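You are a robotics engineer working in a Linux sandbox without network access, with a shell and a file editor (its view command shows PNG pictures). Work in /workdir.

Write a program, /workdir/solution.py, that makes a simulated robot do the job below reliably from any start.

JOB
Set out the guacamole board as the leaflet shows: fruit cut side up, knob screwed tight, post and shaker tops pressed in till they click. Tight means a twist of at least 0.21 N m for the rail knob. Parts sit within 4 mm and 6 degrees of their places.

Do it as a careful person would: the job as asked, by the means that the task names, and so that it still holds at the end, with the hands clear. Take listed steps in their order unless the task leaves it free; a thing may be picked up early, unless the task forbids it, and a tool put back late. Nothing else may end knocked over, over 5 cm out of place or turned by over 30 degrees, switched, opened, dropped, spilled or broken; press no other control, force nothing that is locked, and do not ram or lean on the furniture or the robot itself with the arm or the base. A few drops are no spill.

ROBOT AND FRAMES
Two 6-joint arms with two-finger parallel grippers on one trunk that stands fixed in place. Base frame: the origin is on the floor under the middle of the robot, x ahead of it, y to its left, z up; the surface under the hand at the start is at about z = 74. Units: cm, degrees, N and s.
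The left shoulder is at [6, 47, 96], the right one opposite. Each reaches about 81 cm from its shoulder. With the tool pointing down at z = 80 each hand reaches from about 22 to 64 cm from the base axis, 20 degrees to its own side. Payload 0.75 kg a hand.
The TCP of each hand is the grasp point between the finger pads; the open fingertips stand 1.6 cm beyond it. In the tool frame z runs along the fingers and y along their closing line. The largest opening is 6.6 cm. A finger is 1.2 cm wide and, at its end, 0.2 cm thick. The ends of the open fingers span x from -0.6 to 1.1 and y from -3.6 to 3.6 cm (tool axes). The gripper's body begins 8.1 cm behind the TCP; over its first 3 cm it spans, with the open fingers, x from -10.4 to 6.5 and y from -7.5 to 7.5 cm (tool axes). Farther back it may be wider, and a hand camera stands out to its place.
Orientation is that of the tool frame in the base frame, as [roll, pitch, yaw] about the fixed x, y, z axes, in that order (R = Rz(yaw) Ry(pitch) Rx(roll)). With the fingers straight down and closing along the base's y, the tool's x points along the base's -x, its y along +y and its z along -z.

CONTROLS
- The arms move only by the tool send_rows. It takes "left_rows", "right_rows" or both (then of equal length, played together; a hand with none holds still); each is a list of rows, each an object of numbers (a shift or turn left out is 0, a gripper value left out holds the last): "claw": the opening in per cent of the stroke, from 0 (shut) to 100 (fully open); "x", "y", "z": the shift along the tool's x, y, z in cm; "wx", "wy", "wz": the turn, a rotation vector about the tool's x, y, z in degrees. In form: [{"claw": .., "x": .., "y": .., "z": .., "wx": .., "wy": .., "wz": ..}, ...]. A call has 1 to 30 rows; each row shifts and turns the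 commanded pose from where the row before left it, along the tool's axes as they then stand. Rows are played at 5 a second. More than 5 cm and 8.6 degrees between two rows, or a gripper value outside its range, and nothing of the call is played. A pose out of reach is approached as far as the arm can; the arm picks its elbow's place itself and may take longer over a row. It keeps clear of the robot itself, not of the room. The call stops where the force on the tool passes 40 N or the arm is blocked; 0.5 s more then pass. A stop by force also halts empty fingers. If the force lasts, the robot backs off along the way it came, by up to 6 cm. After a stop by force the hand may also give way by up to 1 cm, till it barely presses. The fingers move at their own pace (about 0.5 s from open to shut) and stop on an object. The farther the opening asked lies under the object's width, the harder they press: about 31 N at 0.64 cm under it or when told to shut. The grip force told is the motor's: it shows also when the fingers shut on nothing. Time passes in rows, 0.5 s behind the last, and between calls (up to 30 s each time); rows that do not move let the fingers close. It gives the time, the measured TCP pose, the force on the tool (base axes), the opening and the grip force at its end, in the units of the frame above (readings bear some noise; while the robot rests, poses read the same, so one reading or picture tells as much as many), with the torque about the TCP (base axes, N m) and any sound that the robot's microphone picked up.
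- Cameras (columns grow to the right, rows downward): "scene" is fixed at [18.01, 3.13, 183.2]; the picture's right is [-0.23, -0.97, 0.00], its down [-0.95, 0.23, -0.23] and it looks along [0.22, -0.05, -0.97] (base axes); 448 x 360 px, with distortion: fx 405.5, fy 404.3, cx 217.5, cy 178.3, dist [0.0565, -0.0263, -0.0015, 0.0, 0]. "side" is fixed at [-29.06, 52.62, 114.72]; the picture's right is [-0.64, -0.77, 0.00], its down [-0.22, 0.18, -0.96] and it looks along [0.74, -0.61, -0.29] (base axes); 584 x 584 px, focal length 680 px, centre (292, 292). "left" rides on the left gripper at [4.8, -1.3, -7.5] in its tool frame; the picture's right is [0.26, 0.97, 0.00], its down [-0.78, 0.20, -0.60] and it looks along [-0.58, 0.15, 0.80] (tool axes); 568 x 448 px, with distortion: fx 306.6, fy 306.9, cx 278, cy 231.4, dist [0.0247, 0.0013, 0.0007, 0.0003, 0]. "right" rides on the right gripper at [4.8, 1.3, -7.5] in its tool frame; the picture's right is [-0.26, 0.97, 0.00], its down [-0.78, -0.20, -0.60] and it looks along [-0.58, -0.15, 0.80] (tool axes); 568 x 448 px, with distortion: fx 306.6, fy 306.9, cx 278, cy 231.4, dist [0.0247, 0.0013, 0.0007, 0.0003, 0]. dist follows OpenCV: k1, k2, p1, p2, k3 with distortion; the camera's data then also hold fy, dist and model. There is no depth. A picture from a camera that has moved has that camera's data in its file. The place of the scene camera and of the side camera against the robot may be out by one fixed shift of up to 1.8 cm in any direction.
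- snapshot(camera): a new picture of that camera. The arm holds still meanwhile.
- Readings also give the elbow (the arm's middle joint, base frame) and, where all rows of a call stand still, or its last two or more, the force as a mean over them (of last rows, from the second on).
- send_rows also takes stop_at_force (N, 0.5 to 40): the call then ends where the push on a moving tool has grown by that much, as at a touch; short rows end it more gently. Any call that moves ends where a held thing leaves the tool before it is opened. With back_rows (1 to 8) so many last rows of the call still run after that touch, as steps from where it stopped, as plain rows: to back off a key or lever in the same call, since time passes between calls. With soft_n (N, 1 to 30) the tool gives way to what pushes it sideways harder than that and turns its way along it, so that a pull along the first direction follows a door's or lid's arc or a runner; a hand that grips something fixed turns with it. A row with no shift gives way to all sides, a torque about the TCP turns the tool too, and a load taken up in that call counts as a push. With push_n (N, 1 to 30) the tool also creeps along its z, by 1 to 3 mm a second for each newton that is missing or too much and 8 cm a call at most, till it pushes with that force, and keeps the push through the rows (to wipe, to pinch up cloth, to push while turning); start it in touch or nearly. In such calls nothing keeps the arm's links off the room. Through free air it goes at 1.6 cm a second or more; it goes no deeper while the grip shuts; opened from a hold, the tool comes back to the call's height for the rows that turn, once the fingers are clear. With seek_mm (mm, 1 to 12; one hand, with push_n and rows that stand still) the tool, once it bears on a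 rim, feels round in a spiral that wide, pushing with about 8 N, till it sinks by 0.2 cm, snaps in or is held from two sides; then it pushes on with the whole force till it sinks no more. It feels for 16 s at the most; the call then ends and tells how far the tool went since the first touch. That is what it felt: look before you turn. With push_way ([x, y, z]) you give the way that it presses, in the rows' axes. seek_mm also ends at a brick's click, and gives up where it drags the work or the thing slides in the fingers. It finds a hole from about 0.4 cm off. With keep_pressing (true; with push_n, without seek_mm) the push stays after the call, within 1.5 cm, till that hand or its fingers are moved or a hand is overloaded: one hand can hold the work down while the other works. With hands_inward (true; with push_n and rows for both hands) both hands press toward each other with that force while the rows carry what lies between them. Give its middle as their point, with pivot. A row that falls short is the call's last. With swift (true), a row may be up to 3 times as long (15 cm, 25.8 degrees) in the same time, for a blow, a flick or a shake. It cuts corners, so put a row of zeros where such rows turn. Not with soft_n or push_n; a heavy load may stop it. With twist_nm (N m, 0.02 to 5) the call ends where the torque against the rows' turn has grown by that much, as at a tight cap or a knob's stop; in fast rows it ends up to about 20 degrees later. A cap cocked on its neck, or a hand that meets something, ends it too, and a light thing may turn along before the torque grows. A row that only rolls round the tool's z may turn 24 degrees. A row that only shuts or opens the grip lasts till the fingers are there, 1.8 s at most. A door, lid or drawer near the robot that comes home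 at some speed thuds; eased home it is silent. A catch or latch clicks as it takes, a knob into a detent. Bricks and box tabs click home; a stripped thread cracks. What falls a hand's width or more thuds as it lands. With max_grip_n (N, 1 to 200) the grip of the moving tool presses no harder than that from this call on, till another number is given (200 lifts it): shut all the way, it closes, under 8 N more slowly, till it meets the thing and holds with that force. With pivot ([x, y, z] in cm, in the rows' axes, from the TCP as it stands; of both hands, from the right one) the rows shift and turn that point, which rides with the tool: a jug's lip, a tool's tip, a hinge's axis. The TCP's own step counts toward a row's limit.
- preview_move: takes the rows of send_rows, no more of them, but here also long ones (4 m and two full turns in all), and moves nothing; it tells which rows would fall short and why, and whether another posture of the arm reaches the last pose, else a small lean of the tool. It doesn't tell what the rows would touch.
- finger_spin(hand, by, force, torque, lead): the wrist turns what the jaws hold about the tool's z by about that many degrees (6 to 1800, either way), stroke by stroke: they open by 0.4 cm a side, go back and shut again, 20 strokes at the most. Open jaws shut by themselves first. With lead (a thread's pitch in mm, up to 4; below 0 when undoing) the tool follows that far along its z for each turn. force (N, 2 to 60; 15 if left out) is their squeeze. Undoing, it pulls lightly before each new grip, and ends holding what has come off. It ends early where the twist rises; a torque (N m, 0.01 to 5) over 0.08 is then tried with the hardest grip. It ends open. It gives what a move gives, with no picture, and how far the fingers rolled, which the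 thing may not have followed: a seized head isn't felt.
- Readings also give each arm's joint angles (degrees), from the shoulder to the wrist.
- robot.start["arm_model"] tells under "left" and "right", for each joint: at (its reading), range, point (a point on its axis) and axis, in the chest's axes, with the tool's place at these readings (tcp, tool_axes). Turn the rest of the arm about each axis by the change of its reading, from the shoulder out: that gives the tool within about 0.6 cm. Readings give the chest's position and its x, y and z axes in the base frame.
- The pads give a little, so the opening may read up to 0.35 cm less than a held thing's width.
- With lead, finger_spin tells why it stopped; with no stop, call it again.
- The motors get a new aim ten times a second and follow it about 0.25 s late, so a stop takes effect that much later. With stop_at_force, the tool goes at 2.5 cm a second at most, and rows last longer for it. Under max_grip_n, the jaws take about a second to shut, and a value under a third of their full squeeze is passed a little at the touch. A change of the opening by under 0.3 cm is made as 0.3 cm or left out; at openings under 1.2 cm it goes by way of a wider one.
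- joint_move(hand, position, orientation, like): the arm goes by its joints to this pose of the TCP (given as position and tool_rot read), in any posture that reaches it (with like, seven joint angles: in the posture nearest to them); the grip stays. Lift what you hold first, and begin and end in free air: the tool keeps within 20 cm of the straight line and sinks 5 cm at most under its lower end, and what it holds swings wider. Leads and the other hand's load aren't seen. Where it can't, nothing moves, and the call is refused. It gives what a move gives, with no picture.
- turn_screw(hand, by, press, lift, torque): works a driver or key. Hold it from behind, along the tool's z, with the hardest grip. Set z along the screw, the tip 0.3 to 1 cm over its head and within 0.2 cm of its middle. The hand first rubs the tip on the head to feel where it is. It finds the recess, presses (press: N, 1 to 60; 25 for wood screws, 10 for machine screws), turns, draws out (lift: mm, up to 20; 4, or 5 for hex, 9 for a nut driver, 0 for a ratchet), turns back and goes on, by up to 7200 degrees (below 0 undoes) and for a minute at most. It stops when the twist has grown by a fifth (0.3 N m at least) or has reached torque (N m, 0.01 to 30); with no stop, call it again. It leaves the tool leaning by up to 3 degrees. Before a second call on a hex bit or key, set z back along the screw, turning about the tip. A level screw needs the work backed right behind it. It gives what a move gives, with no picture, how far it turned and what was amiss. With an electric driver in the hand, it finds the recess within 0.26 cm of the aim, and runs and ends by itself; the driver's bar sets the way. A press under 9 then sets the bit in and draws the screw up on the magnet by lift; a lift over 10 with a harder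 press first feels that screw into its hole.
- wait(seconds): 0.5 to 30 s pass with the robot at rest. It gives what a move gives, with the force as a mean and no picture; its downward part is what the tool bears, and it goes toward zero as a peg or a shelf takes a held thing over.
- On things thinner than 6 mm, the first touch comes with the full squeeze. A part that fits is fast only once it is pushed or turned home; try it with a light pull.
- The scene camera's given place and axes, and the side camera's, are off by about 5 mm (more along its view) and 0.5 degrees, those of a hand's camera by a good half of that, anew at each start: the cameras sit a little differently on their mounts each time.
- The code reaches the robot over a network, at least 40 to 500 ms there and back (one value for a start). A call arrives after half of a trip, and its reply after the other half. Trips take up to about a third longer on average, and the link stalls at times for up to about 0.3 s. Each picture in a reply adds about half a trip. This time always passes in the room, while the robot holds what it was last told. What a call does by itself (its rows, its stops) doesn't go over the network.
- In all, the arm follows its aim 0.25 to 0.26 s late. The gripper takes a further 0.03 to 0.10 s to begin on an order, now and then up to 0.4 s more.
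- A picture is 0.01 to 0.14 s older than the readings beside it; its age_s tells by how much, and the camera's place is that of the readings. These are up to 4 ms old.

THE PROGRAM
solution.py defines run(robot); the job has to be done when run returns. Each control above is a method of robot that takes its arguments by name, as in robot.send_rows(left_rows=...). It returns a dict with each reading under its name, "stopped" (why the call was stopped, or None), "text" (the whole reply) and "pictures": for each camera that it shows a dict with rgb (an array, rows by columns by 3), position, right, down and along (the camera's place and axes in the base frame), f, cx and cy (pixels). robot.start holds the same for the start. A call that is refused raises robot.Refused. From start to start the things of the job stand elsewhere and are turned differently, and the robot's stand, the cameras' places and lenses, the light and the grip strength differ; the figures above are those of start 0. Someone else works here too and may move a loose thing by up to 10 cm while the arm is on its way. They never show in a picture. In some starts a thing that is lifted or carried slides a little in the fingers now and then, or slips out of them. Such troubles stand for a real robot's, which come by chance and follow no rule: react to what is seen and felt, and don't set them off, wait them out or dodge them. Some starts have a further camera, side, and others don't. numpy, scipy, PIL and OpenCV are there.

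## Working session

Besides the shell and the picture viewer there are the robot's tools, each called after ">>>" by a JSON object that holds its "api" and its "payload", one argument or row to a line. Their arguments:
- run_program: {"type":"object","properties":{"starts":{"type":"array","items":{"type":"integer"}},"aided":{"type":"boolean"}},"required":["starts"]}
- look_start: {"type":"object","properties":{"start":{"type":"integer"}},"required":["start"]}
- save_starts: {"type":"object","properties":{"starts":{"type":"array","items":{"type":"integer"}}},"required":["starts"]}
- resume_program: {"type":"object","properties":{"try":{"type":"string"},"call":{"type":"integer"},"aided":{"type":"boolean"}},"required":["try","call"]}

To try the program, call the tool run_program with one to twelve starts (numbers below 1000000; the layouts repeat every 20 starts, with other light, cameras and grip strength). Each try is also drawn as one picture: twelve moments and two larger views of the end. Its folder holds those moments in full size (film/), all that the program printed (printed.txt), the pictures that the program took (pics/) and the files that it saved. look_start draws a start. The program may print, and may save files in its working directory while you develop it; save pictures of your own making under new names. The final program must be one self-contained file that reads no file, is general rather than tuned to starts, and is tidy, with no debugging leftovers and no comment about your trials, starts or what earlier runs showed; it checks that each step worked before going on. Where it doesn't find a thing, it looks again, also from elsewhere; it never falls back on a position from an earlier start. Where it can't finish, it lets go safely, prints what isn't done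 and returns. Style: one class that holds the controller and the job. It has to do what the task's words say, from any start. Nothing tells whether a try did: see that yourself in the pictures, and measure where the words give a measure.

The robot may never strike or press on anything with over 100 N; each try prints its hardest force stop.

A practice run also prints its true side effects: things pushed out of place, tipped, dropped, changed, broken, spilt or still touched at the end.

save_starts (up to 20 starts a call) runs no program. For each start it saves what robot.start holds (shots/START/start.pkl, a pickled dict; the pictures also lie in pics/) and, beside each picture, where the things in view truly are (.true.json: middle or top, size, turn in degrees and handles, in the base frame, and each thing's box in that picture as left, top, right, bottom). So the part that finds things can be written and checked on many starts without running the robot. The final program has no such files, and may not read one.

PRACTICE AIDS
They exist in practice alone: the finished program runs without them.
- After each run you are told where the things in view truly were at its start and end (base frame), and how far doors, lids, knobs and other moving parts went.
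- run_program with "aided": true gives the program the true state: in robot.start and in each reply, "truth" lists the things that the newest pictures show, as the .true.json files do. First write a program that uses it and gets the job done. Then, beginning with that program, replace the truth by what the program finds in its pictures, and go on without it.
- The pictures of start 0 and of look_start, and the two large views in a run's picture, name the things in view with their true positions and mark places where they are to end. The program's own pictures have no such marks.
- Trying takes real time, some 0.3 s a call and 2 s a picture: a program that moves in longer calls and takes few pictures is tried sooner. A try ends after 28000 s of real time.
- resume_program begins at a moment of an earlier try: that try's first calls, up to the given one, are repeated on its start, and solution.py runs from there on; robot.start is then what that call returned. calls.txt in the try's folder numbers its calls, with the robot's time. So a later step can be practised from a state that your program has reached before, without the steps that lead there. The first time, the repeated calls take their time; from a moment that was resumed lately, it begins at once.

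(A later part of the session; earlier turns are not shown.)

View /workdir/tmp/a.png

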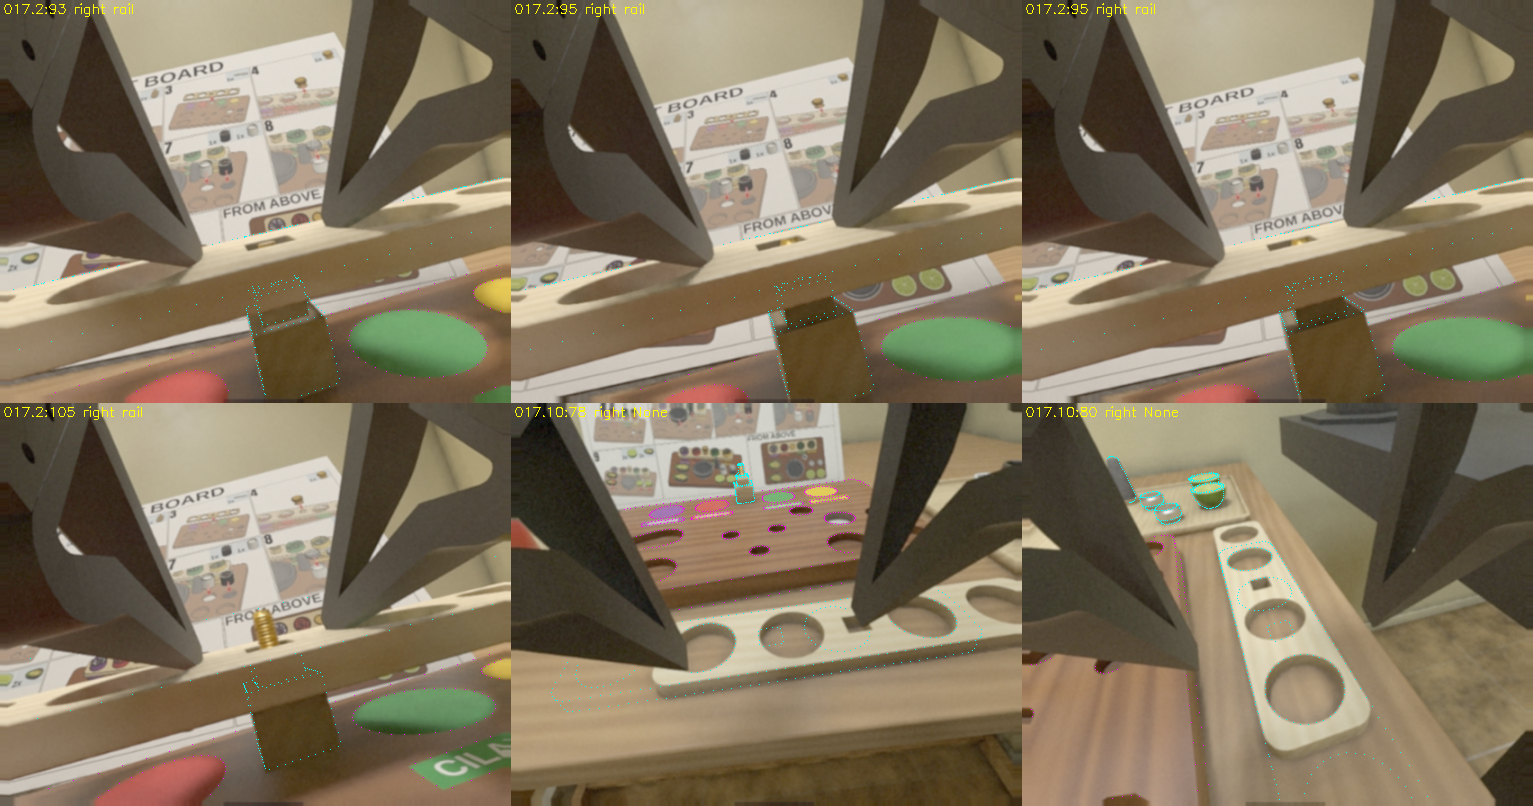

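```bash
cd /workdir && wc -l src/*.py *.py && cat src/a_geo.py src/b_shape.py
```

```text
   134 src/a_geo.py
   242 src/b_shape.py
   137 src/c_vis.py
   375 src/d_ctl.py
    98 src/dev.py
   252 src/e_see.py
    87 src/f_plan.py
   131 src/g_hand.py
   133 src/h_job.py
    11 build.py
    77 dv.py
     8 ed.py
     9 exp.py
     5 exp_a.py
    30 exp_j.py
    30 exp_k.py
    17 exp_survey.py
    40 explib.py
    12 lg.py
  1589 lib.py
    16 mont.py
  1596 solution.py
    17 sv.py
  5046 total
"""Sets out the guacamole board as its leaflet shows.

Every part has a small solid model whose outline is fitted to the pictures. The board's own
markings tell where the hands truly are, and the fingers' edges where their cameras sit.
Lengths are in cm, angles in degrees, poses are 4 x 4 matrices in the base frame.
"""
from itertools import product
from types import SimpleNamespace

import cv2
import numpy as np
from numpy.linalg import inv, norm
from scipy.spatial.transform import Rotation

Record = type('Record', (SimpleNamespace,), {'__eq__': object.__eq__, '__hash__': object.__hash__})

UP = np.array([0., 0., 1.])
SHOULDER = {'left': np.array([6., 47., 96.]), 'right': np.array([6., -47., 96.])}
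UPPER_ARM, FOREARM, HAND = 30.594, 30., 20.
STROKE = 6.6


# ---------------------------------------------------------------- poses and arm kinematics

def rot(vector):
    return cv2.Rodrigues(np.radians(np.asarray(vector, float)))[0]


def rotvec(matrix):
    return Rotation.from_matrix(matrix[:3, :3]).as_rotvec(degrees=True)


def pose_of(position=(0, 0, 0), turn=(0, 0, 0)):
    """A pose from a position and a rotation (vector or matrix)."""
    pose = np.eye(4)
    pose[:3, :3] = turn[:3, :3] if np.ndim(turn) == 2 else rot(turn)
    pose[:3, 3] = position
    return pose


def level(position, yaw=0.):
    return pose_of(position, (0, 0, yaw))


def yaw_of(pose):
    return np.degrees(np.arctan2(pose[1, 0] - pose[0, 1], pose[0, 0] + pose[1, 1]))


def tilt_of(pose):
    return np.degrees(np.arccos(np.clip(pose[2, 2], -1, 1)))


def levelled(pose):
    """The pose set upright if it nearly is."""
    return level(pose[:3, 3] + (pose[:3, 2] - UP) * 2, yaw_of(pose)) if tilt_of(pose) < 12 else pose


def wrap(angle, period=360.):
    return (angle + period / 2) % period - period / 2


def unit(vectors):
    return vectors / (norm(vectors, axis=-1, keepdims=True) + 1e-12)


def carry(pose, points):
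    return np.asarray(points, float) @ pose[:3, :3].T + pose[:3, 3]


def shifted(pose, shift):
    return pose_of(pose[:3, 3] + shift, pose)


def twist(change, centre=np.zeros(3)):
    """The motion that turns by change[3:] about centre and shifts by change[:3]."""
    turn = rot(change[3:])
    return pose_of(centre - turn @ centre + change[:3], turn)


def difference(goal, pose):
    return np.r_[goal[:3, 3] - pose[:3, 3], rotvec(goal[:3, :3] @ pose[:3, :3].T)]


def tool_pose(position, yaw=0., lean=0., roll=0.):
    """The tool pointing down and leaning forward along yaw, then rolled about its own z."""
    return pose_of(position, rot((0, 0, yaw)) @ rot((0, 180 - lean, 0)) @ rot((0, 0, roll)))


def bearing(side, position):
    away = position[:2] - SHOULDER[side][:2]
    return np.degrees(np.arctan2(away[1], away[0]))


def joints_of(side, poses):
    """Waist, shoulder, elbow bend, forearm roll, wrist bend and hand roll for one or many tool poses."""
    x, y, z = np.moveaxis(poses[..., :3, 3] - HAND * poses[..., :3, 2] - SHOULDER[side], -1, 0)
    waist = np.arctan2(y, x)
    bend = np.arccos(np.clip((x**2 + y**2 + z**2 - UPPER_ARM**2 - FOREARM**2) / (2 * UPPER_ARM * FOREARM), -1, 1))
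    rise = np.arctan2(z, np.hypot(x, y)) + np.arctan2(FOREARM * np.sin(bend), UPPER_ARM + FOREARM * np.cos(bend))
    forearm = Rotation.from_euler('ZY', np.c_[waist.ravel(), (bend - rise + np.pi / 2).ravel()]).inv().as_matrix()
    hand = np.moveaxis(forearm.reshape(waist.shape + (3, 3)) @ poses[..., :3, :3], (-2, -1), (0, 1))
    return np.degrees(np.stack([waist, -rise, bend, np.arctan2(hand[1, 2], hand[0, 2]),
                                np.arccos(np.clip(hand[2, 2], -1, 1)), np.arctan2(hand[2, 1], -hand[2, 0])], -1))


def chain(side, joints):
    """The tool pose, and each joint's axis and place."""
    pose, axes, places = pose_of(SHOULDER[side]), [], []
    for angle, axis, length in zip(joints, (2, 1, 1, 0, 1, 0), (0, UPPER_ARM, FOREARM, 0, HAND, 0)):
        axes.append(pose[:3, axis])
        places.append(pose[:3, 3])
        turn = rot(np.eye(3)[axis] * angle)
        pose = pose @ pose_of(turn[:, 0] * length, turn)
    return pose @ pose_of(turn=(0, 90, 0)), np.array(axes), np.array(places)


def joint_torques(side, joints, force):
    """What a force at the TCP asks of each joint (N m)."""
    pose, axes, places = chain(side, joints)
    return (np.cross(pose[:3, 3] - places, force) * axes).sum(1) / 100


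def weight_torques(side, joints, load):
    """What the arm's weight and a load (kg) ask of each joint (N m)."""
    pose, axes, places = chain(side, joints)
    lumps = ((2, places[1:3].mean(0), .8), (3, places[2:4].mean(0), .75),
             (6, carry(pose, (-1, 0, -11)), .9), (6, pose[:3, 3], load))
    torques = np.zeros(6)
    for count, place, mass in lumps:
        lever = place - places[:count]
        torques[:count] += .098 * mass * (lever[:, 0] * axes[:count, 1] - lever[:, 1] * axes[:count, 0])
    return torques


# ---------------------------------------------------------------- shapes of the parts

def circle(radius=1., centre=(0, 0), count=36):
    angles = np.arange(count) * 2 * np.pi / count
    return centre + radius * np.c_[np.cos(angles), np.sin(angles)]


def oblong(half_x=1., half_y=1., centre=(0, 0), corner=0.):
    angles = np.radians(np.linspace(0, 90, 7) if corner else [45])
    return centre + np.vstack([
        np.multiply(signs, (half_x - corner, half_y - corner))
        + corner * np.c_[np.cos(angles + k * np.pi / 2), np.sin(angles + k * np.pi / 2)]
        for k, signs in enumerate(((1, 1), (-1, 1), (-1, -1), (1, -1)))])


def egg(half_x, half_y, centre=(0, 0), taper=.23, fullness=.1):
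    """An avocado's outline, with the pointed end toward +y."""
    x, y = circle(count=48).T
    return centre + np.c_[half_x * x * (1 - taper * y + fullness * y * y), half_y * y]


def spread(starts, ends, spacing):
    """Points spread evenly along segments, with each one's direction and segment number."""
    counts = np.maximum(1, np.round(norm(ends - starts, axis=1) / spacing)).astype(int)
    which = np.repeat(np.arange(len(starts)), counts)
    share = np.concatenate([(np.arange(n) + .5) / n for n in counts])[:, None]
    return starts[which] + share * (ends - starts)[which], unit(ends - starts)[which], which


def piece(section, *profile, at=(0, 0)):
    """A convex section that is scaled by a profile of (scale, height) pairs."""
    scales, heights = np.array(profile, float).T
    sides = unit(np.roll(section, -1, 0) - section) @ np.array([[0, -1], [1, 0]])
    rings = np.array([np.c_[at + s * section, np.full(len(section), z)] for s, z in profile])
    return Record(at=np.array(at), scales=scales, heights=heights, rings=rings, sides=sides,
                  extents=(sides * section).sum(1), round=np.ptp(norm(section, axis=1)) < 1e-6 and len(section) > 8)


def solid(*pieces, hollows=(), marks=(), spacing=.35, core=None, **facts):
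    """A part's model: its pieces and hollows, the lines marked on its top, and all edges that may show.

    Its core is some points inside it, at which a picture shows the part's colour from any side.
    """
    edges = []
    for p in pieces:
        onward = np.roll(p.rings, -1, 1)
        faces = unit(np.cross(onward[:-1] - p.rings[:-1], p.rings[1:] - p.rings[:-1]))
        lid = np.broadcast_to(UP, faces[:1].shape)
        stack = np.concatenate([-lid, faces, lid])
        for group in ((p.rings, onward, stack[:-1], stack[1:]),
                      (p.rings[:-1], p.rings[1:], faces, np.roll(faces, 1, 1))):
            starts, ends, one, other = (g.reshape(-1, 3) for g in group)
            points, ways, which = spread(starts, ends, spacing)
            edges.append(np.stack([points, ways, one[which], other[which]]))
    height = max(p.heights[-1] for p in pieces)
    for mark in marks:
        ring = np.c_[mark, np.full(len(mark), height)]
        points, ways, _ = spread(ring, np.roll(ring, -1, 0), min(spacing, .45))
        edges.append(np.stack([points, ways, UP + 0 * ways, UP + 0 * ways]))
    points, ways, one, other = np.concatenate(edges, 1)
    corners = np.vstack([p.rings[:, ::1 + len(p.sides) // 18].reshape(-1, 3) for p in pieces])
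    if core is None:
        core = .6 * corners[::1 + len(corners) // 17] + .24 * height * UP
    return Record(pieces=pieces, hollows=hollows, points=points, ways=ways, one=one, other=other,
                  height=height, corners=corners, core=core,
                  sharp=((one * other).sum(1) < .8) | (one[:, 2] * other[:, 2] == 1),
                  radius=norm(corners[:, :2], axis=1).max(), **facts)


def piece_distance(p, points):
    flat, z = points[..., :2] - p.at, points[..., 2]
    scale = np.interp(z, p.heights, p.scales)
    if p.round:
        aside = np.hypot(flat[..., 0], flat[..., 1]) - scale
    else:
        aside = (flat @ p.sides.T - scale[..., None] * p.extents).max(-1)
    above = np.maximum(z - p.heights[-1], p.heights[0] - z)
    return np.hypot(np.maximum(aside, 0), np.maximum(above, 0)) + np.minimum(np.maximum(aside, above), 0)


def distance(shape, points):
    """How far points (in the part's frame) lie outside the part; below zero inside."""
    outside = np.min([piece_distance(p, points) for p in shape.pieces], 0)
    return np.max([outside] + [-piece_distance(p, points) for p in shape.hollows], 0)


def outline(shape, pose, eye):
    """Points and directions of the edges that show from the eye."""
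    sight = unit(carry(inv(pose), eye) - shape.points)
    one, other = (sight * shape.one).sum(1) > 0, (sight * shape.other).sum(1) > 0
    shown = np.flatnonzero((one != other) | (shape.sharp & one))
    if len(shape.pieces) > 1:
        rays = shape.points[shown, None] + sight[shown, None] * np.geomspace(.08, 5, 14)[:, None]
        shown = shown[distance(shape, rays).min(1) > -.02]
    ways = np.where(shape.sharp[shown, None], shape.ways[shown],
                    unit(np.cross(shape.one[shown] + shape.other[shown], sight[shown])))
    return carry(pose, shape.points[shown]), ways @ pose[:3, :3].T


def holds(width, point, leans=range(-150, 151, 5), yaws=(0,), depth=.7, cant=0., cost=0.):
    """Ways to pinch a part at a point that lies some depth behind the fingertips, as tool poses in its frame."""
    return [Record(width=width, cost=cost,
                   pose=level(point, yaw) @ pose_of(turn=(cant, 0, 0)) @ tool_pose((0, 0, 0), 0, lean)
                   @ pose_of(depth * UP - FINGERTIP)) for lean in leans for yaw in yaws]


FINGERTIP = np.array([.3, 0., 1.55])
TABLE, TRAY_FLOOR, THICKNESS = 74., .5, 2.35
RAIL_X, RAIL_Z = 7.86, 2.22
CUP_Y = {'onion cup': 10.95, 'tomato cup': 4.73, 'cilantro cup': -4.73, 'chili cup': -10.95}
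POT_AT = {'salt pot': (-2.22, -10.03), 'pepper pot': (-2.22, -15.06)}
LIME_AT = ((-8.23, -8.83), (-8.23, -14.85))
AVOCADO_AT = ((-.8, 11.31), (-8.01, 11.31))
PESTLE_AT, MORTAR_AT = (1.59, -6.43), (-4.21, 0.)
FLAT_SPOTS = ((1.5, -1.5), (1.5, 1.5), (1.5, 4.8), (-8.8, 4.3), (-8.6, -3.8), (-4.8, 6.3))
FEET = -circle(3.01, count=3)
ROUND, SQUARE = circle(), oblong()

BOARD = solid(
    piece(oblong(11.51, 18.07, corner=1.6), (1, -THICKNESS), (1, 0)), spacing=1.,
    marks=[circle(2.33, (RAIL_X, y)) for y in CUP_Y.values()]
    + [oblong(.576, 2.635, (4.14, y)) for y in CUP_Y.values()]
    + [oblong(.79, .79, (RAIL_X, 0)), circle(1.45, PESTLE_AT, 28)]
    + [circle(1.76, at) for at in POT_AT.values()] + [circle(2.14, at) for at in LIME_AT]
    + [circle(.985, MORTAR_AT + foot, 24) for foot in FEET] + [egg(2.18, 3.29, at) for at in AVOCADO_AT])
RAIL = solid(piece(oblong(2.9, 14.05, corner=1.24), (1, 0), (1, 1.2)), spacing=.6, period=180, mass=.08,
             marks=[circle(2.27, (0, y)) for y in CUP_Y.values()] + [oblong(.82, .82)],
             hollows=[piece(ROUND, (2.27, -9), (2.27, 9), at=(0, y)) for y in CUP_Y.values()])
POST = solid(piece(SQUARE, (.7, 0), (.8, .1), (.8, 1)), piece(SQUARE, (1.2, 1), (1.2, 3.22)),
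             piece(SQUARE, (.8, 3.22), (.8, 4.2), (.65, 4.35)), piece(circle(count=16), (.36, 4.35), (.36, 5.6), (.27, 5.7)),
             core=np.c_[circle(.12, count=8), (4.8, 5.4) * 4], spacing=.25, period=90, mass=.02)
KNOB = solid(piece(ROUND, (1.2, 0), (1.2, .3), (.7, .6)), piece(ROUND, (.7, .6), (.7, 2.05)),
             piece(ROUND, (1.46, 2.05), (1.46, 3.39), (1.21, 3.7)), spacing=.25, period=0, mass=.05)
CUP = solid(piece(ROUND, (1.85, 0), (2., .15), (2.16, 5.23)), marks=[circle(1.86)], period=0, mass=.06)
MORTAR = solid(piece(circle(count=60), (2.38, 1.26), (4.22, 2.33), (5, 3.91), (5.22, 5.58), (5.09, 5.8)),
               *[piece(circle(count=16), (.59, 0), (.79, .25), (.79, 2.1), at=foot) for foot in FEET],
               hollows=[piece(ROUND, (2, 2.2), (3.2, 2.9), (4, 4.2), (4.31, 5.8), (4.31, 20))],
               marks=[circle(4.31, count=60)], spacing=.45, period=120, mass=.4)
PESTLE = solid(piece(ROUND, (.8, 0), (1.2, .3), (1.36, .7), (1.23, 2.5), (1.02, 4.5), (.85, 6.5), (.72, 6.8), (.4, 7)),
               period=0, mass=.07)
POT = solid(piece(ROUND, (1.55, 0), (1.65, .1), (1.67, 4.2)), marks=[circle(1.4)], period=0, mass=.04)
TOP = solid(piece(ROUND, (1.35, 0), (1.35, .7)), piece(ROUND, (1.72, .7), (1.72, 1.58), (1.5, 1.97)), period=0, mass=.02)
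LIME = solid(piece(ROUND, (1.1, 0), (1.8, .65), (2.23, 1.45), (2.48, 2.73)), marks=[circle(2.11)], period=0, mass=.04)
AVOCADO = solid(piece(egg(2.59, 3.97, taper=.27, fullness=.12), (.42, 0), (.72, .65), (.9, 1.45), (1, 2.7)),
                marks=[circle(1.61, (0, -1.03), 28)], spacing=.45, period=360, mass=.07)
TRAY = solid(piece(oblong(15.5, 11.5, corner=1.5), (1, 0), (1, 1.1)), marks=[oblong(15, 11, corner=1)],
             hollows=[piece(oblong(14.9, 10.9), (1, TRAY_FLOOR), (1, 30))], spacing=1.2, period=180)
LEAFLET = solid(piece(oblong(.15, 21.1), (1, 0), (1, 29.8)), spacing=1.5, period=360)

# How each part may be held, and with how many newtons.
HOLDS = {
    RAIL: (31, holds(5.1, (0, 0, .95), range(0, 61, 5), depth=.4)
           + [hold for y in (7.84, -7.84) for hold in holds(1.9, (0, y, .95), range(0, 61, 5), depth=.4, cost=2)]),
    POST: (31, holds(2.4, (0, 0, 2.5)) + holds(.75, (0, 0, 5.3), range(-120, 121, 10), range(0, 90, 15), .5, cost=4)),
    KNOB: (31, holds(2.9, (0, 0, 3.))),
    CUP: (31, holds(4.3, (0, 0, 4.65))),
    MORTAR: (31, [hold for turn in range(0, 120, 10) for side in (1, -1)
                  for hold in holds(1.1, rot((0, 0, turn)) @ (0, 4.72 * side, 5), range(0, 46, 5), (turn,), 1.4, -9 * side)]),
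    PESTLE: (31, holds(1.9, (0, 0, 5.6), depth=1.)),
    POT: (31, holds(3.3, (0, 0, 3.4), depth=1.)),
    TOP: (31, holds(3.45, (0, 0, 1.6), depth=.6)),
    LIME: (4, holds(5., (0, 0, 2.6), depth=1.2)),
    AVOCADO: (4, holds(5.2, (0, -.8, 2.6), yaws=(90, -90), depth=1.3))}

# Cuts through a finger: z, least and most x, and its inner and outer y from the fingertip's face.
FINGER = np.array([[1.55, -.16, .82, 0, .26], [-2, -1.43, 1.54, .36, 1.78], [-3, -1.8, 1.75, .46, 2.25],
                   [-4.4, -2.3, 2., .6, 3.5], [-6, -2.8, 2.3, .75, 3.6]])
CAMERA_MOUNT = {'left': pose_of((4.82, -1.27, -7.5), (-31.13, -24., 72.4)),
                'right': pose_of((4.82, 1.27, -7.5), (-25.66, -33.4, 100.78))}


def grasps_of(shape):
    """A part's holds from all sides that look alike: tables of tool poses in its frame, of widths and of costs."""
    sides = [level((0, 0, 0), yaw) for yaw in range(0, 360, shape.period or 10)]
    return [np.array([[value(hold, side) for side in sides] for hold in HOLDS[shape][1]])
            for value in (lambda hold, side: side @ hold.pose, lambda hold, _: hold.width, lambda hold, _: hold.cost)]


def finger_cuts(width):
    """The corners of both fingers' cuts in the tool frame: finger, cut, corner, xyz."""
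    return np.array([[[(x, sign * (width / 2 + y), z) for x in xs for y in ys]
                      for z, xs, ys in ((c[0], c[1:3], c[3:]) for c in FINGER)] for sign in (1, -1)])


def hand_points(width):
    """Points all over the hand in the tool frame, fingers first."""
    cuts = finger_cuts(width)
    fingers = spread(cuts[:, :-1].reshape(-1, 3), cuts[:, 1:].reshape(-1, 3), .8)[0]
    return np.vstack([cuts[:, 0].reshape(-1, 3), fingers, grid((-3.2, 3.2), span(7.6, 1.9), (-7.7, -11)),
                      grid((-10.8, -7, 6.9), span(3.2, 1.6), (-7.7, -11)), grid((5.2,), span(2.6, 1.3), (-6.3,)),
                      grid((-4, 4), (-4, 0, 4), (-15, -19, -23))])


def finger_edges(width):
    lines = np.array([[(.811, .014, 1.54), (-.153, .014, 1.54)], [(-.153, .014, 1.54), (-2.136, .561, -4)],
                      [(.811, .252, 1.54), (1.538, 1.773, -2)]]) + (0, width / 2, 0)
    lines = np.vstack([lines, lines * (1, -1, 1)])
    return spread(lines[:, 0], lines[:, 1], .15)[:2]


# The things on the table, each with its lightness and two hues.
THINGS = (('leaflet', LEAFLET, None), ('tray', TRAY, None), ('tray', TRAY, None), ('rail', RAIL, None),
          ('mortar', MORTAR, (-.42, .04, .04)), ('onion cup', CUP, (-.05, .33, 0)),
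          ('tomato cup', CUP, (-.36, .85, .53)), ('cilantro cup', CUP, (-.42, -.3, .35)),
          ('lime', LIME, (.39, -.06, .42)), ('lime', LIME, (.39, -.06, .42)),
          ('avocado', AVOCADO, (.16, .04, .5)), ('avocado', AVOCADO, (.16, .04, .5)),
          ('chili cup', CUP, (-.28, .36, .95)), ('knob', KNOB, (.15, .25, .72)),
          ('pestle', PESTLE, (-.54, .06, .08)), ('pepper pot', POT, (-.6, .1, .13)),
          ('salt pot', POT, (.47, .05, .06)), ('shaker top', TOP, (.3, .04, .05)),
          ('shaker top', TOP, (.3, .04, .05)), ('post', POST, (-.05, .3, .74)))

# The leaflet's steps: the thing, its place on the board, and how far above that place it meets a rim.
STEPS = (('post', (RAIL_X, 0, -1), 1), ('rail', (RAIL_X, 0, RAIL_Z), 1.13), ('knob', (RAIL_X, 0, 4.15), .55),
         *[(name, (RAIL_X, y, 0), RAIL_Z + RAIL.height) for name, y in CUP_Y.items()],
         ('mortar', (*MORTAR_AT, -1), 1), ('pestle', (*PESTLE_AT, -1), .8),
         *[(name, (*at, -1), 1) for name, at in POT_AT.items()],
         *[('shaker top', (*at, 2.5), .7) for at in POT_AT.values()],
         *[('lime', (*at, -1), .1) for at in LIME_AT], *[('avocado', (*at, -1), .1) for at in AVOCADO_AT])


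def stances(shape, fallen=False):
    """The ways a thing may stand, or lie, on a surface at the origin."""
    if shape in (LEAFLET, TRAY):
        return [level((0, 0, 0), yaw) @ pose_of(turn=(0, 30 * (shape is LEAFLET), 0)) for yaw in span(15, 2.5)]
    if shape is RAIL:
        return [level((0, 0, 0), yaw) for yaw in span(90, 3) if (abs(yaw) > 15) == fallen]
    if not fallen:
        return [level((0, 0, 0), yaw) for yaw in np.arange(0, shape.period or 1, 15)]
    if shape.height < 1.5 * shape.radius:
        return [pose @ pose_of(shape.height * UP, (0, 180, 0)) for pose in stances(shape)]
    lying = [pose_of(turn=(0, 90, 0)) @ level(-shape.core.mean(0) * UP, roll)
             for roll in np.arange(0, shape.period or 1, 45)]
    return [level((0, 0, -lowest(shape, pose)), yaw) @ pose for pose in lying for yaw in range(0, 360, 20)]


def lowest(shape, pose):
    return carry(pose, shape.corners)[:, 2].min()


def middle_of(shape, pose):
    return carry(pose, (0, 0, shape.height / 2))
```

```bash
cd /workdir && cat src/d_ctl.py
```

```text
# ---------------------------------------------------------------- the controller and the job

STIFFNESS = np.array([4.1, 4.1, 4.2, 1.5, 2., .6])     # N m for each degree that a joint is held back
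SAG = np.array([0, .165, .15, .1, .1, 0])              # degrees for each N m of weight
STICK = np.array([.27, .15, .2, .12, .15, .3])         # degrees that a joint trails by friction,
STICK_BY_LOAD = np.array([0, .09, .08, 0, 0, 0])       # and as much more for each N m of weight
LOWEST_ANGLES, HIGHEST_ANGLES = (-120, -130, 20, -150, 10, -168), (120, -10, 150, 150, 115, 168)
# Some points of the hand that must stay ahead of the robot's body or above it.
KNUCKLES, BODY_FRONT, BODY_TOP = np.array([(5, 0, -16.8), (0, 8, -10), (0, -8, -10), (-8, 0, -10)]), 16.3, 95.
# Expected errors of an arm's readings: joint zeros, joint give, shift of the base, twist of the hand.
ARM_SLACK = np.r_[1., 1., 1.5, 3.5, 3., 3., [.08] * 4, [.5] * 3, [.05] * 3, [.25] * 3]
# Where each hand looks from at first: its place in the board's frame (y to its own side), yaw and lean.
VIEWPOINTS = ((-18, 10, 16, -25, 0), (-10, 18, 14, -65, 10), (-24, 27, 18, 0, 0), (-20, 39, 18, -10, 0),
              (-6, 38, 18, -25, 5), (-4, 27, 17, 10, 15), (-4, 16, 16, 15, 20))
CELL, MAP_CORNER = .2, np.array([0., -70.])
MARGINS, MARGIN_COSTS = (.2, .6, 1., 1.8), np.array([30., 3., 1., .4])
LEG_COST, NEVER = 5., 1e3


class Job:
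    """Holds what is known of the arms and the parts, and works through the leaflet's steps."""

    def __init__(self, robot):
        self.robot = robot
        self.reading, self.sounds = robot.start, ''
        self.things = [Record(name=name, shape=shape, paint=paint, pose=None, lost_at=None, place=None, done=False,
                              clicked=False, bad_grips=[], bad_sightings=[]) for name, shape, paint in THINGS]
        self.steps = []
        for name, at, entry in STEPS:
            thing = next(thing for thing in self.things if thing.name == name and thing.place is None)
            thing.place, thing.entry = level(at), entry
            self.steps.append(thing)
        self.post, self.rail, self.knob = self.steps[:3]
        self.scene_pose = self.rail_home = None
        self.errors = np.zeros(3 + 2 * len(ARM_SLACK))      # the board's x, y and yaw, then both arms' errors
        self.doubt = np.diag(np.r_[2., 2., 1., ARM_SLACK, ARM_SLACK]**2)
        self.left, self.right = self.arms = [
            Record(side=side, sign=sign, share=slice(3 + k * len(ARM_SLACK), 3 + (k + 1) * len(ARM_SLACK)),
                   told_mount=inv(self.read_pose(side)) @ make_view(robot.start['pictures'][side], side).told,
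                   mount=CAMERA_MOUNT[side], command=None, heading=np.zeros(6), trail=np.zeros((2, 6)),
                   held=None, grip=None, pinch=0., trim=np.zeros(6), trim_at=np.zeros(3), read=self.read_pose(side))
            for k, (side, sign) in enumerate((('left', 1), ('right', -1)))]

    # ------------------------------------------------------------ where the hands truly are

    def read_pose(self, side):
        turn = Rotation.from_euler('xyz', self.reading[side + '_tool_rot'], degrees=True).as_matrix()
        return pose_of(self.reading[side + '_position'], turn)

    def width(self, arm):
        return self.reading[arm.side + '_width']

    def board(self, errors=None):
        x, y, yaw = (self.errors if errors is None else errors)[:3]
        return level((x, y, TABLE + THICKNESS), yaw)

    @staticmethod
    def weight(arm, joints):
        return weight_torques(arm.side, joints, arm.held.shape.mass if arm.held else 0.)

    def modelled(self, arm, read, errors):
        """The tool's true pose that a reading stands for, given the arms' errors."""
        own, joints = errors[arm.share], joints_of(arm.side, read)
        joints = joints + own[:6] + np.r_[0, own[6:10], 0] * self.weight(arm, joints)
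        return shifted(chain(arm.side, joints)[0], own[10:13]) @ twist(own[13:])

    @staticmethod
    def trim(arm, pose):
        """What the last picture showed beyond the model; it fades with the distance from there."""
        return twist(arm.trim * np.exp(-(norm(pose[:3, 3] - arm.trim_at) / 8)**2), pose[:3, 3])

    def tool(self, arm):
        pose = self.modelled(arm, arm.read, self.errors)
        return self.trim(arm, pose) @ pose

    def joints_for(self, arm, pose):
        """The joint readings at which the tool truly has this pose."""
        own = self.errors[arm.share]
        joints = joints_of(arm.side, shifted(inv(self.trim(arm, pose)) @ pose @ inv(twist(own[13:])), -own[10:13]))
        joints = joints - own[:6]
        return joints - np.r_[0, own[6:10], 0] * self.weight(arm, joints)

    def leeway(self, arm, poses):
        """Degrees left to the nearest joint limit or stretched joint; below zero a pose is ruled out."""
        joints = joints_of(arm.side, poses) - self.errors[arm.share][:6]
        x, _, z = np.moveaxis(poses[..., :3, :3] @ KNUCKLES.T + poses[..., :3, 3:], -2, 0)
        return np.minimum(np.minimum(joints - LOWEST_ANGLES, HIGHEST_ANGLES - joints).min(-1),
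                          4 * np.maximum(x - BODY_FRONT, z - BODY_TOP).min(-1))

    def shift_board(self, errors):
        """Takes new errors, and moves what stands on the board along with it."""
        for thing in self.known():
            if self.ground(thing.pose[:3, 3]) == TABLE + THICKNESS:
                thing.pose = self.board(errors) @ inv(self.board()) @ thing.pose
        self.errors = errors

    def learn_errors(self, arm, tool, firmness):
        """A Kalman update of the board's place and the arms' errors from a tool pose seen against the board."""
        seen, errors = inv(self.board()) @ tool, self.errors
        noise = 4 * inv(firmness + 1e-4 * np.eye(6)) + np.diag([.04] * 3 + [.1] * 3)**2

        def miss(guess):
            return difference(self.board(guess) @ seen, self.modelled(arm, arm.read, guess))

        for _ in range(2):
            now, slopes = miss(errors), np.zeros((6, len(errors)))
            for k in np.r_[:3, arm.share]:
                slopes[:, k] = (now - miss(errors + .01 * np.eye(len(errors))[k])) / .01
            gain = self.doubt @ slopes.T @ inv(slopes @ self.doubt @ slopes.T + noise)
            errors = self.errors + gain @ (now + slopes @ (errors - self.errors))
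        self.shift_board(errors)
        self.doubt = self.doubt - gain @ slopes @ self.doubt
        arm.trim = np.diag([.04] * 3 + [.1] * 3)**2 @ inv(noise) @ miss(errors)
        arm.trim_at = tool[:3, 3]

    # ------------------------------------------------------------ moving

    def call(self, control, **arguments):
        self.reading = getattr(self.robot, control)(**arguments)
        for arm in self.arms:
            arm.read = self.read_pose(arm.side)
            if arm.held:
                arm.held.pose = self.tool(arm) @ arm.grip
        self.sounds += str(self.reading.get('heard', ''))
        return self.reading

    def check_hold(self, arm):
        if arm.held and self.width(arm) < min(.5 * arm.pinch, 1):
            thing, arm.held = arm.held, None
            self.lose(thing)
            raise InterruptedError(f'the {thing.name} slipped out of the fingers')

    def lead(self, arm, joints, heading):
        """How far each joint's command must lie from its aim, against weight and, when heading on, friction."""
        weight = self.weight(arm, joints)
        learnt = arm.trail[0] * (1 - heading) / 2 + arm.trail[1] * (1 + heading) / 2
        return heading * (STICK + STICK_BY_LOAD * abs(weight)) - SAG * weight + learnt

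    def rest(self, arm):
        """Sets a known command under which the arm stays where it is."""
        joints = joints_of(arm.side, arm.read)
        arm.heading = np.zeros(6)
        command = chain(arm.side, joints + self.lead(arm, joints, arm.heading))[0]
        self.call('joint_move', hand=arm.side, position=command[:3, 3].tolist(),
                  orientation=Rotation.from_matrix(command[:3, :3]).as_euler('xyz', degrees=True).tolist(),
                  like=list(self.reading[arm.side + '_joint angles']))
        arm.command = command

    def send(self, arm, commands, widths=None, **options):
        """Plays commanded poses (and openings) as rows. False if the robot stopped them."""
        rows = []
        for k, command in enumerate(commands):
            change = difference(command, arm.command)
            count = int(max(norm(change[:3]) / 4.9, norm(change[3:]) / 8.4)) + 1
            for _ in range(count):
                step = inv(arm.command) @ twist(change / count, arm.command[:3, 3]) @ arm.command
                values = np.round(np.r_[step[:3, 3], rotvec(step)], 2)
                rows.append(dict(zip(('x', 'y', 'z', 'wx', 'wy', 'wz'), values.tolist())))
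                if widths is not None:
                    rows[-1]['claw'] = float(np.clip(100 * widths[min(k, len(widths) - 1)] / STROKE, 0, 100))
                arm.command = arm.command @ pose_of(values[:3], values[3:])
        for first in range(0, len(rows), 30):
            reply = self.call('send_rows', **{arm.side + '_rows': rows[first:first + 30]}, **options)
            stopped = reply['stopped'] or 'out of reach' in reply['text']
            if stopped:
                note('STOPPED', self.reading['stopped'])  #DBG
                self.rest(arm)
            self.check_hold(arm)
            if stopped:
                return False
        return True

    def follow(self, arm, path, width=None, **options):
        """Takes the tool through true poses, one a row, with each joint led through its friction."""
        start = joints_of(arm.side, arm.read)
        aims = np.array([start] + [self.joints_for(arm, pose) for pose in path])
        beyond = joints_of(arm.side, arm.command) - start - self.lead(arm, start, arm.heading)
        commands, turned_at, farthest = [], start, start
        for aim in aims[1:]:
            turning = (abs(aim - farthest) > .05) & ((aim - farthest) * arm.heading <= 0)
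            turned_at = np.where(turning, farthest, turned_at)
            arm.heading = np.where(turning, np.sign(aim - farthest), arm.heading)
            farthest = np.where((aim - farthest) * arm.heading > 0, aim, farthest)
            beyond = np.where(turning, 0, np.clip(beyond, -.5, .5))
            lead = self.lead(arm, aim, arm.heading) + beyond * np.exp(-abs(aim - start).max() / 10)
            commands.append(chain(arm.side, aim + lead)[0])
        if not self.send(arm, commands, None if width is None else [width], **options):
            return False
        miss = aims[-1] - joints_of(arm.side, arm.read)
        trace_move(arm, aims[-1], aims[-1] - turned_at, lead + miss, self.weight(arm, aims[-1]), miss, aims[-1] - aims[-2])  #DBG
        if abs(miss).max() < 1.5:
            for joint in np.flatnonzero(abs(aims[-1] - turned_at) > 1):
                arm.trail[int(arm.heading[joint] > 0), joint] += .25 * np.clip(miss[joint], -.4, .4)
        return True

    @staticmethod
    def line(start, *goals, pace=3.5):
        """Poses along straight lines through the goals, about pace cm apart and closer at both ends."""
        stops = [start, *goals]
        changes = [difference(goal, pose) for pose, goal in zip(stops, goals)]
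        marks = np.cumsum([0] + [max(norm(c[:3]) / pace, norm(c[3:]) / min(7.5, 4 * pace), 1e-6) for c in changes])
        count = int(np.ceil(marks[-1] + min(1.4, marks[-1])))
        speeds = np.minimum(1, np.minimum((np.arange(count) + 1) / 2, (np.arange(count)[::-1] + .8) / 2.5))
        path = []
        for mark in np.cumsum(speeds) / speeds.sum() * marks[-1]:
            leg = min(np.searchsorted(marks, mark) - 1, len(changes) - 1)
            share = (mark - marks[leg]) / (marks[leg + 1] - marks[leg])
            path.append(twist(share * changes[leg], stops[leg][:3, 3]) @ stops[leg])
        return path

    def move(self, arm, *goals, pace=3.5, **options):
        return self.follow(arm, self.line(self.tool(arm), *goals, pace=pace), **options)

    def steer(self, arm, point, shift):
        """The tool pose that has a point of the tool shifted while the wrist's joints stay as they are."""
        joints, place = joints_of(arm.side, arm.read), carry(self.tool(arm), point)
        _, axes, places = chain(arm.side, joints)
        joints[:3] += np.linalg.solve(np.radians(np.cross(axes[:3], place - places[:3])).T, shift)
        pose = self.modelled(arm, chain(arm.side, joints)[0], self.errors)
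        return self.trim(arm, pose) @ pose

    def settle(self, arm, point, target, within):
        """Nudges waist and elbow till the shoulder alone would lower a point of the tool onto the target."""
        extra = np.zeros(6)
        for _ in range(6):
            joints = joints_of(arm.side, arm.read)
            _, axes, places = chain(arm.side, joints)
            place = carry(self.tool(arm), point)
            slopes = np.radians(np.cross(axes[:3], place - places[:3]))
            step = np.linalg.solve(slopes.T, target - place)
            miss = step * norm(np.cross(slopes, unit(slopes[1])), axis=1)
            note('   settle', miss[::2], place[2] - target[2])  #DBG
            if norm(miss) < within:
                return
            step = np.r_[step.clip(-2, 2) * (abs(miss) > .6 * within), 0, 0, 0]
            aim, arm.heading = joints + step, np.zeros(6)
            extra *= extra * step > 0
            nudged, eased = aim + self.lead(arm, aim, np.sign(step)) + extra, aim + self.lead(arm, aim, arm.heading)
            self.send(arm, [chain(arm.side, command)[0] for command in ((nudged + eased) / 2, nudged, nudged, eased)])
            extra += .6 * (aim - joints_of(arm.side, arm.read))

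    def lower(self, arm, point, height):
        """Lowers a point of the tool to a height by the shoulder alone, since the other joints then stay put."""
        joints, place = joints_of(arm.side, arm.read), carry(self.tool(arm), point)
        turn = np.degrees(max(place[2] - height, 0) / norm((place - SHOULDER[arm.side])[:2]))
        arm.heading = np.eye(6)[1]
        first = joints + self.lead(arm, joints, arm.heading)
        self.send(arm, [chain(arm.side, first + angle * arm.heading)[0]
                        for angle in np.linspace(0, turn, 3 + int(turn / .6))])

    def press(self, arm, force):
        """Presses straight down for a moment, each joint's command lying as far ahead as its share asks."""
        joints = joints_of(arm.side, arm.read)
        push = joint_torques(arm.side, joints, -force * UP) / STIFFNESS
        joints = joints + self.lead(arm, joints, np.zeros(6))
        if self.send(arm, [chain(arm.side, joints + share * push)[0] for share in (.2, .4, .6, .8, .9, 1, 1)]):
            note('   pressed', force, self.reading[arm.side + '_contact_force'], joints_of(arm.side, arm.read) - joints + self.lead(arm, joints, np.zeros(6)))  #DBG
            self.rest(arm)

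    # ------------------------------------------------------------ looking

    def find_mount(self, arm, view):
        """Finds where the hand's camera sits, from the open fingers' edges in its picture."""
        points, ways = finger_edges(self.width(arm))
        view.pose = CAMERA_MOUNT[arm.side]
        shifts = grid(span(.7, .06), span(.7, .06), span(1.2, .12)) @ view.pose[:3, :3].T
        best = shifts[sweep(view, cv2.GaussianBlur(view.field, (0, 0), 1.5), points, ways, shifts).argmax()]
        found = fit(lambda pose, _: (carry(pose, points), ways), pose_of(best), [(view, view.free)],
                    [.3] * 3 + [.2] * 3, view.pose[:3, 3])
        note('mount', arm.side, found.quality, found.pose[:3, 3])  #DBG
        if found.quality > .7:
            arm.mount = inv(found.pose) @ view.pose
        return found.quality > .7

    def mask_for(self, view):
        """The pixels in which no known part hides the board."""
        mask = view.free.copy()
        for thing in self.known():
            if thing.shape not in (TRAY, LEAFLET):
                blot(mask, view, carry(thing.pose, thing.shape.corners), 3 if view.near else 1)
        return mask

    def fit_board(self, view, centre, starts, slack, windows):
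        """Fits the board, with the rail once that is fast on it, to a picture."""
        mask = self.mask_for(view)

        def edges_of(pose, eye):
            points, ways = outline(BOARD, pose, eye)
            at = pixels(view, points)
            shown = sample(mask, at, cv2.INTER_NEAREST) == sample(view.free, at, cv2.INTER_NEAREST)
            moved = pose @ inv(self.board())
            return np.vstack([points[shown], carry(moved, more)]), np.vstack([ways[shown], more_ways @ moved[:3, :3].T])

        more = more_ways = np.zeros((0, 3))
        if self.knob.done:
            more, more_ways = self.edges(self.rail, self.rail.pose, view.pose[:3, 3])
        return max((fit(edges_of, start, [(view, view.free)], slack, centre, windows) for start in starts),
                   key=lambda found: found.support)

    def board_guesses(self, view, poses, shifts, blur):
        """The few best matches of the board among some poses, each tried at many shifts."""
        field = cv2.GaussianBlur(view.field * self.mask_for(view)[..., None], (0, 0), blur)
        ranked = []
        for pose in poses:
            points, ways = outline(BOARD, pose, view.pose[:3, 3])
            scores = sweep(view, field, points[::3], ways[::3], shifts)
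            ranked.append((scores.max(), shifted(pose, shifts[scores.argmax()])))
        return [pose for _, pose in sorted(ranked, key=lambda entry: -entry[0])[:4]]

    def find_board(self, view):
        """Finds the board anywhere on the table in a picture from a fixed camera."""
        poses = [level((50, 0, TABLE + THICKNESS), yaw) for yaw in span(40, 2)]
        guesses = self.board_guesses(view, poses, grid(span(20, .4), span(30, .4), [0]), 1)
        found = self.fit_board(view, guesses[0][:3, 3], guesses, [1, 1, 1.5, .3, .3, 2], (3, 3, 2, 2))
        note('board', found.quality, found.seen, found.pose[:3, 3], yaw_of(found.pose))  #DBG
        return found.pose if found.quality > .35 else None

    def find_grip(self, arm, view):
        """Measures how the held thing lies in the fingers; the view's pose is in the tool frame."""
        shape, centre, best = arm.held.shape, FINGERTIP - .5 * UP, None
        guesses = grid(span(.5, .5), span(.5, .5), span(24, 12))
        for x, z, turn in sorted(guesses, key=lambda guess: norm(guess / (1, 1, 20))):
            found = fit(lambda pose, eye: outline(shape, pose, eye), twist(np.r_[x, 0, z, 0, turn, 0], centre) @ arm.grip,
                        [(view, view.free)], [.2, .06, .2, 2, 6, 2], centre, (12, 9, 6, 4, 3, 2, 2))
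            moved = found.pose @ inv(arm.grip)
            found.merit = found.quality - norm(np.r_[(carry(moved, centre) - centre) * (.06, .2, .06),
                                                     rotvec(moved) * (.006, .002, .006)])
            if best is None or found.merit > best.merit:
                best = found
            if best.merit > .68:
                break
        note('   grip', best.quality, best.seen, difference(best.pose, arm.grip))  #DBG
        if best.merit > .33:
            arm.grip = best.pose

    def hand_view(self, arm, picture):
        """A hand camera's picture with its true pose, checked against the board wherever that shows."""
        view = make_view(picture, arm.side)
        arm.read, arm.trim = view.told @ inv(arm.told_mount), np.zeros(6)
        view.pose = arm.mount
        for finger in finger_cuts(self.width(arm)):
            for cut in range(len(finger) - 1):
                blot(view.free, view, finger[cut:cut + 2].reshape(-1, 3), 4)
        tool = self.tool(arm)
        if arm.held:
            self.find_grip(arm, view)
            arm.held.pose = tool @ arm.grip
        view.pose, view.anchored, centre = tool @ arm.mount, False, tool[:3, 3]
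        unsure = np.diag(self.doubt)[arm.share][3:6].sum() > 2
        slack = [1.] * 3 + [3.] * 3 if unsure else [.15] * 3 + [.4] * 3
        found = self.fit_board(view, centre, [self.board()], slack, (8, 5, 3, 2, 2))
        if found.seen > .2 and (unsure or found.quality < .55):
            turns = grid(*[span(6, 3) if unsure else span(1.5, 1.5)] * 3)
            poses = [twist(np.r_[0, 0, 0, turn], centre) @ self.board() for turn in turns]
            shifts = grid(span(3.5, .25), span(3.5, .25), [0]) if unsure else grid(*[span(1.5, .15)] * 2, span(.4, .4))
            other = self.fit_board(view, centre, self.board_guesses(view, poses, shifts, 2.5), [1.] * 3 + [3.] * 3,
                                   (12, 9, 7, 5, 4, 3, 2, 2))
            if other.quality > .55 and other.support > 1.1 * found.support:
                found = other
                self.doubt[:3, :3] += np.diag([.3, .3, .5])**2
        if found.quality > .55 and found.support > (100 if unsure else 40 if found.quality < .8 else 20):
            view.anchored = True
            note('   innov', difference(self.board() @ inv(found.pose) @ tool, tool))  #DBG
            self.learn_errors(arm, self.board() @ inv(found.pose) @ tool, found.firmness)
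            view.pose = self.tool(arm) @ arm.mount
            if arm.held:
                arm.held.pose = self.tool(arm) @ arm.grip
        view.arm, view.read, view.board = arm, arm.read, self.board()
        note('  view', arm.side, view.anchored, 'q', found.quality, 'seen', found.seen, 'sup', found.support, unsure)  #DBG
        trace_view(self, view, picture, arm)  #DBG
        return view

    def look(self, arm):
        return self.hand_view(arm, self.robot.snapshot(camera=arm.side)['pictures'][arm.side])
```

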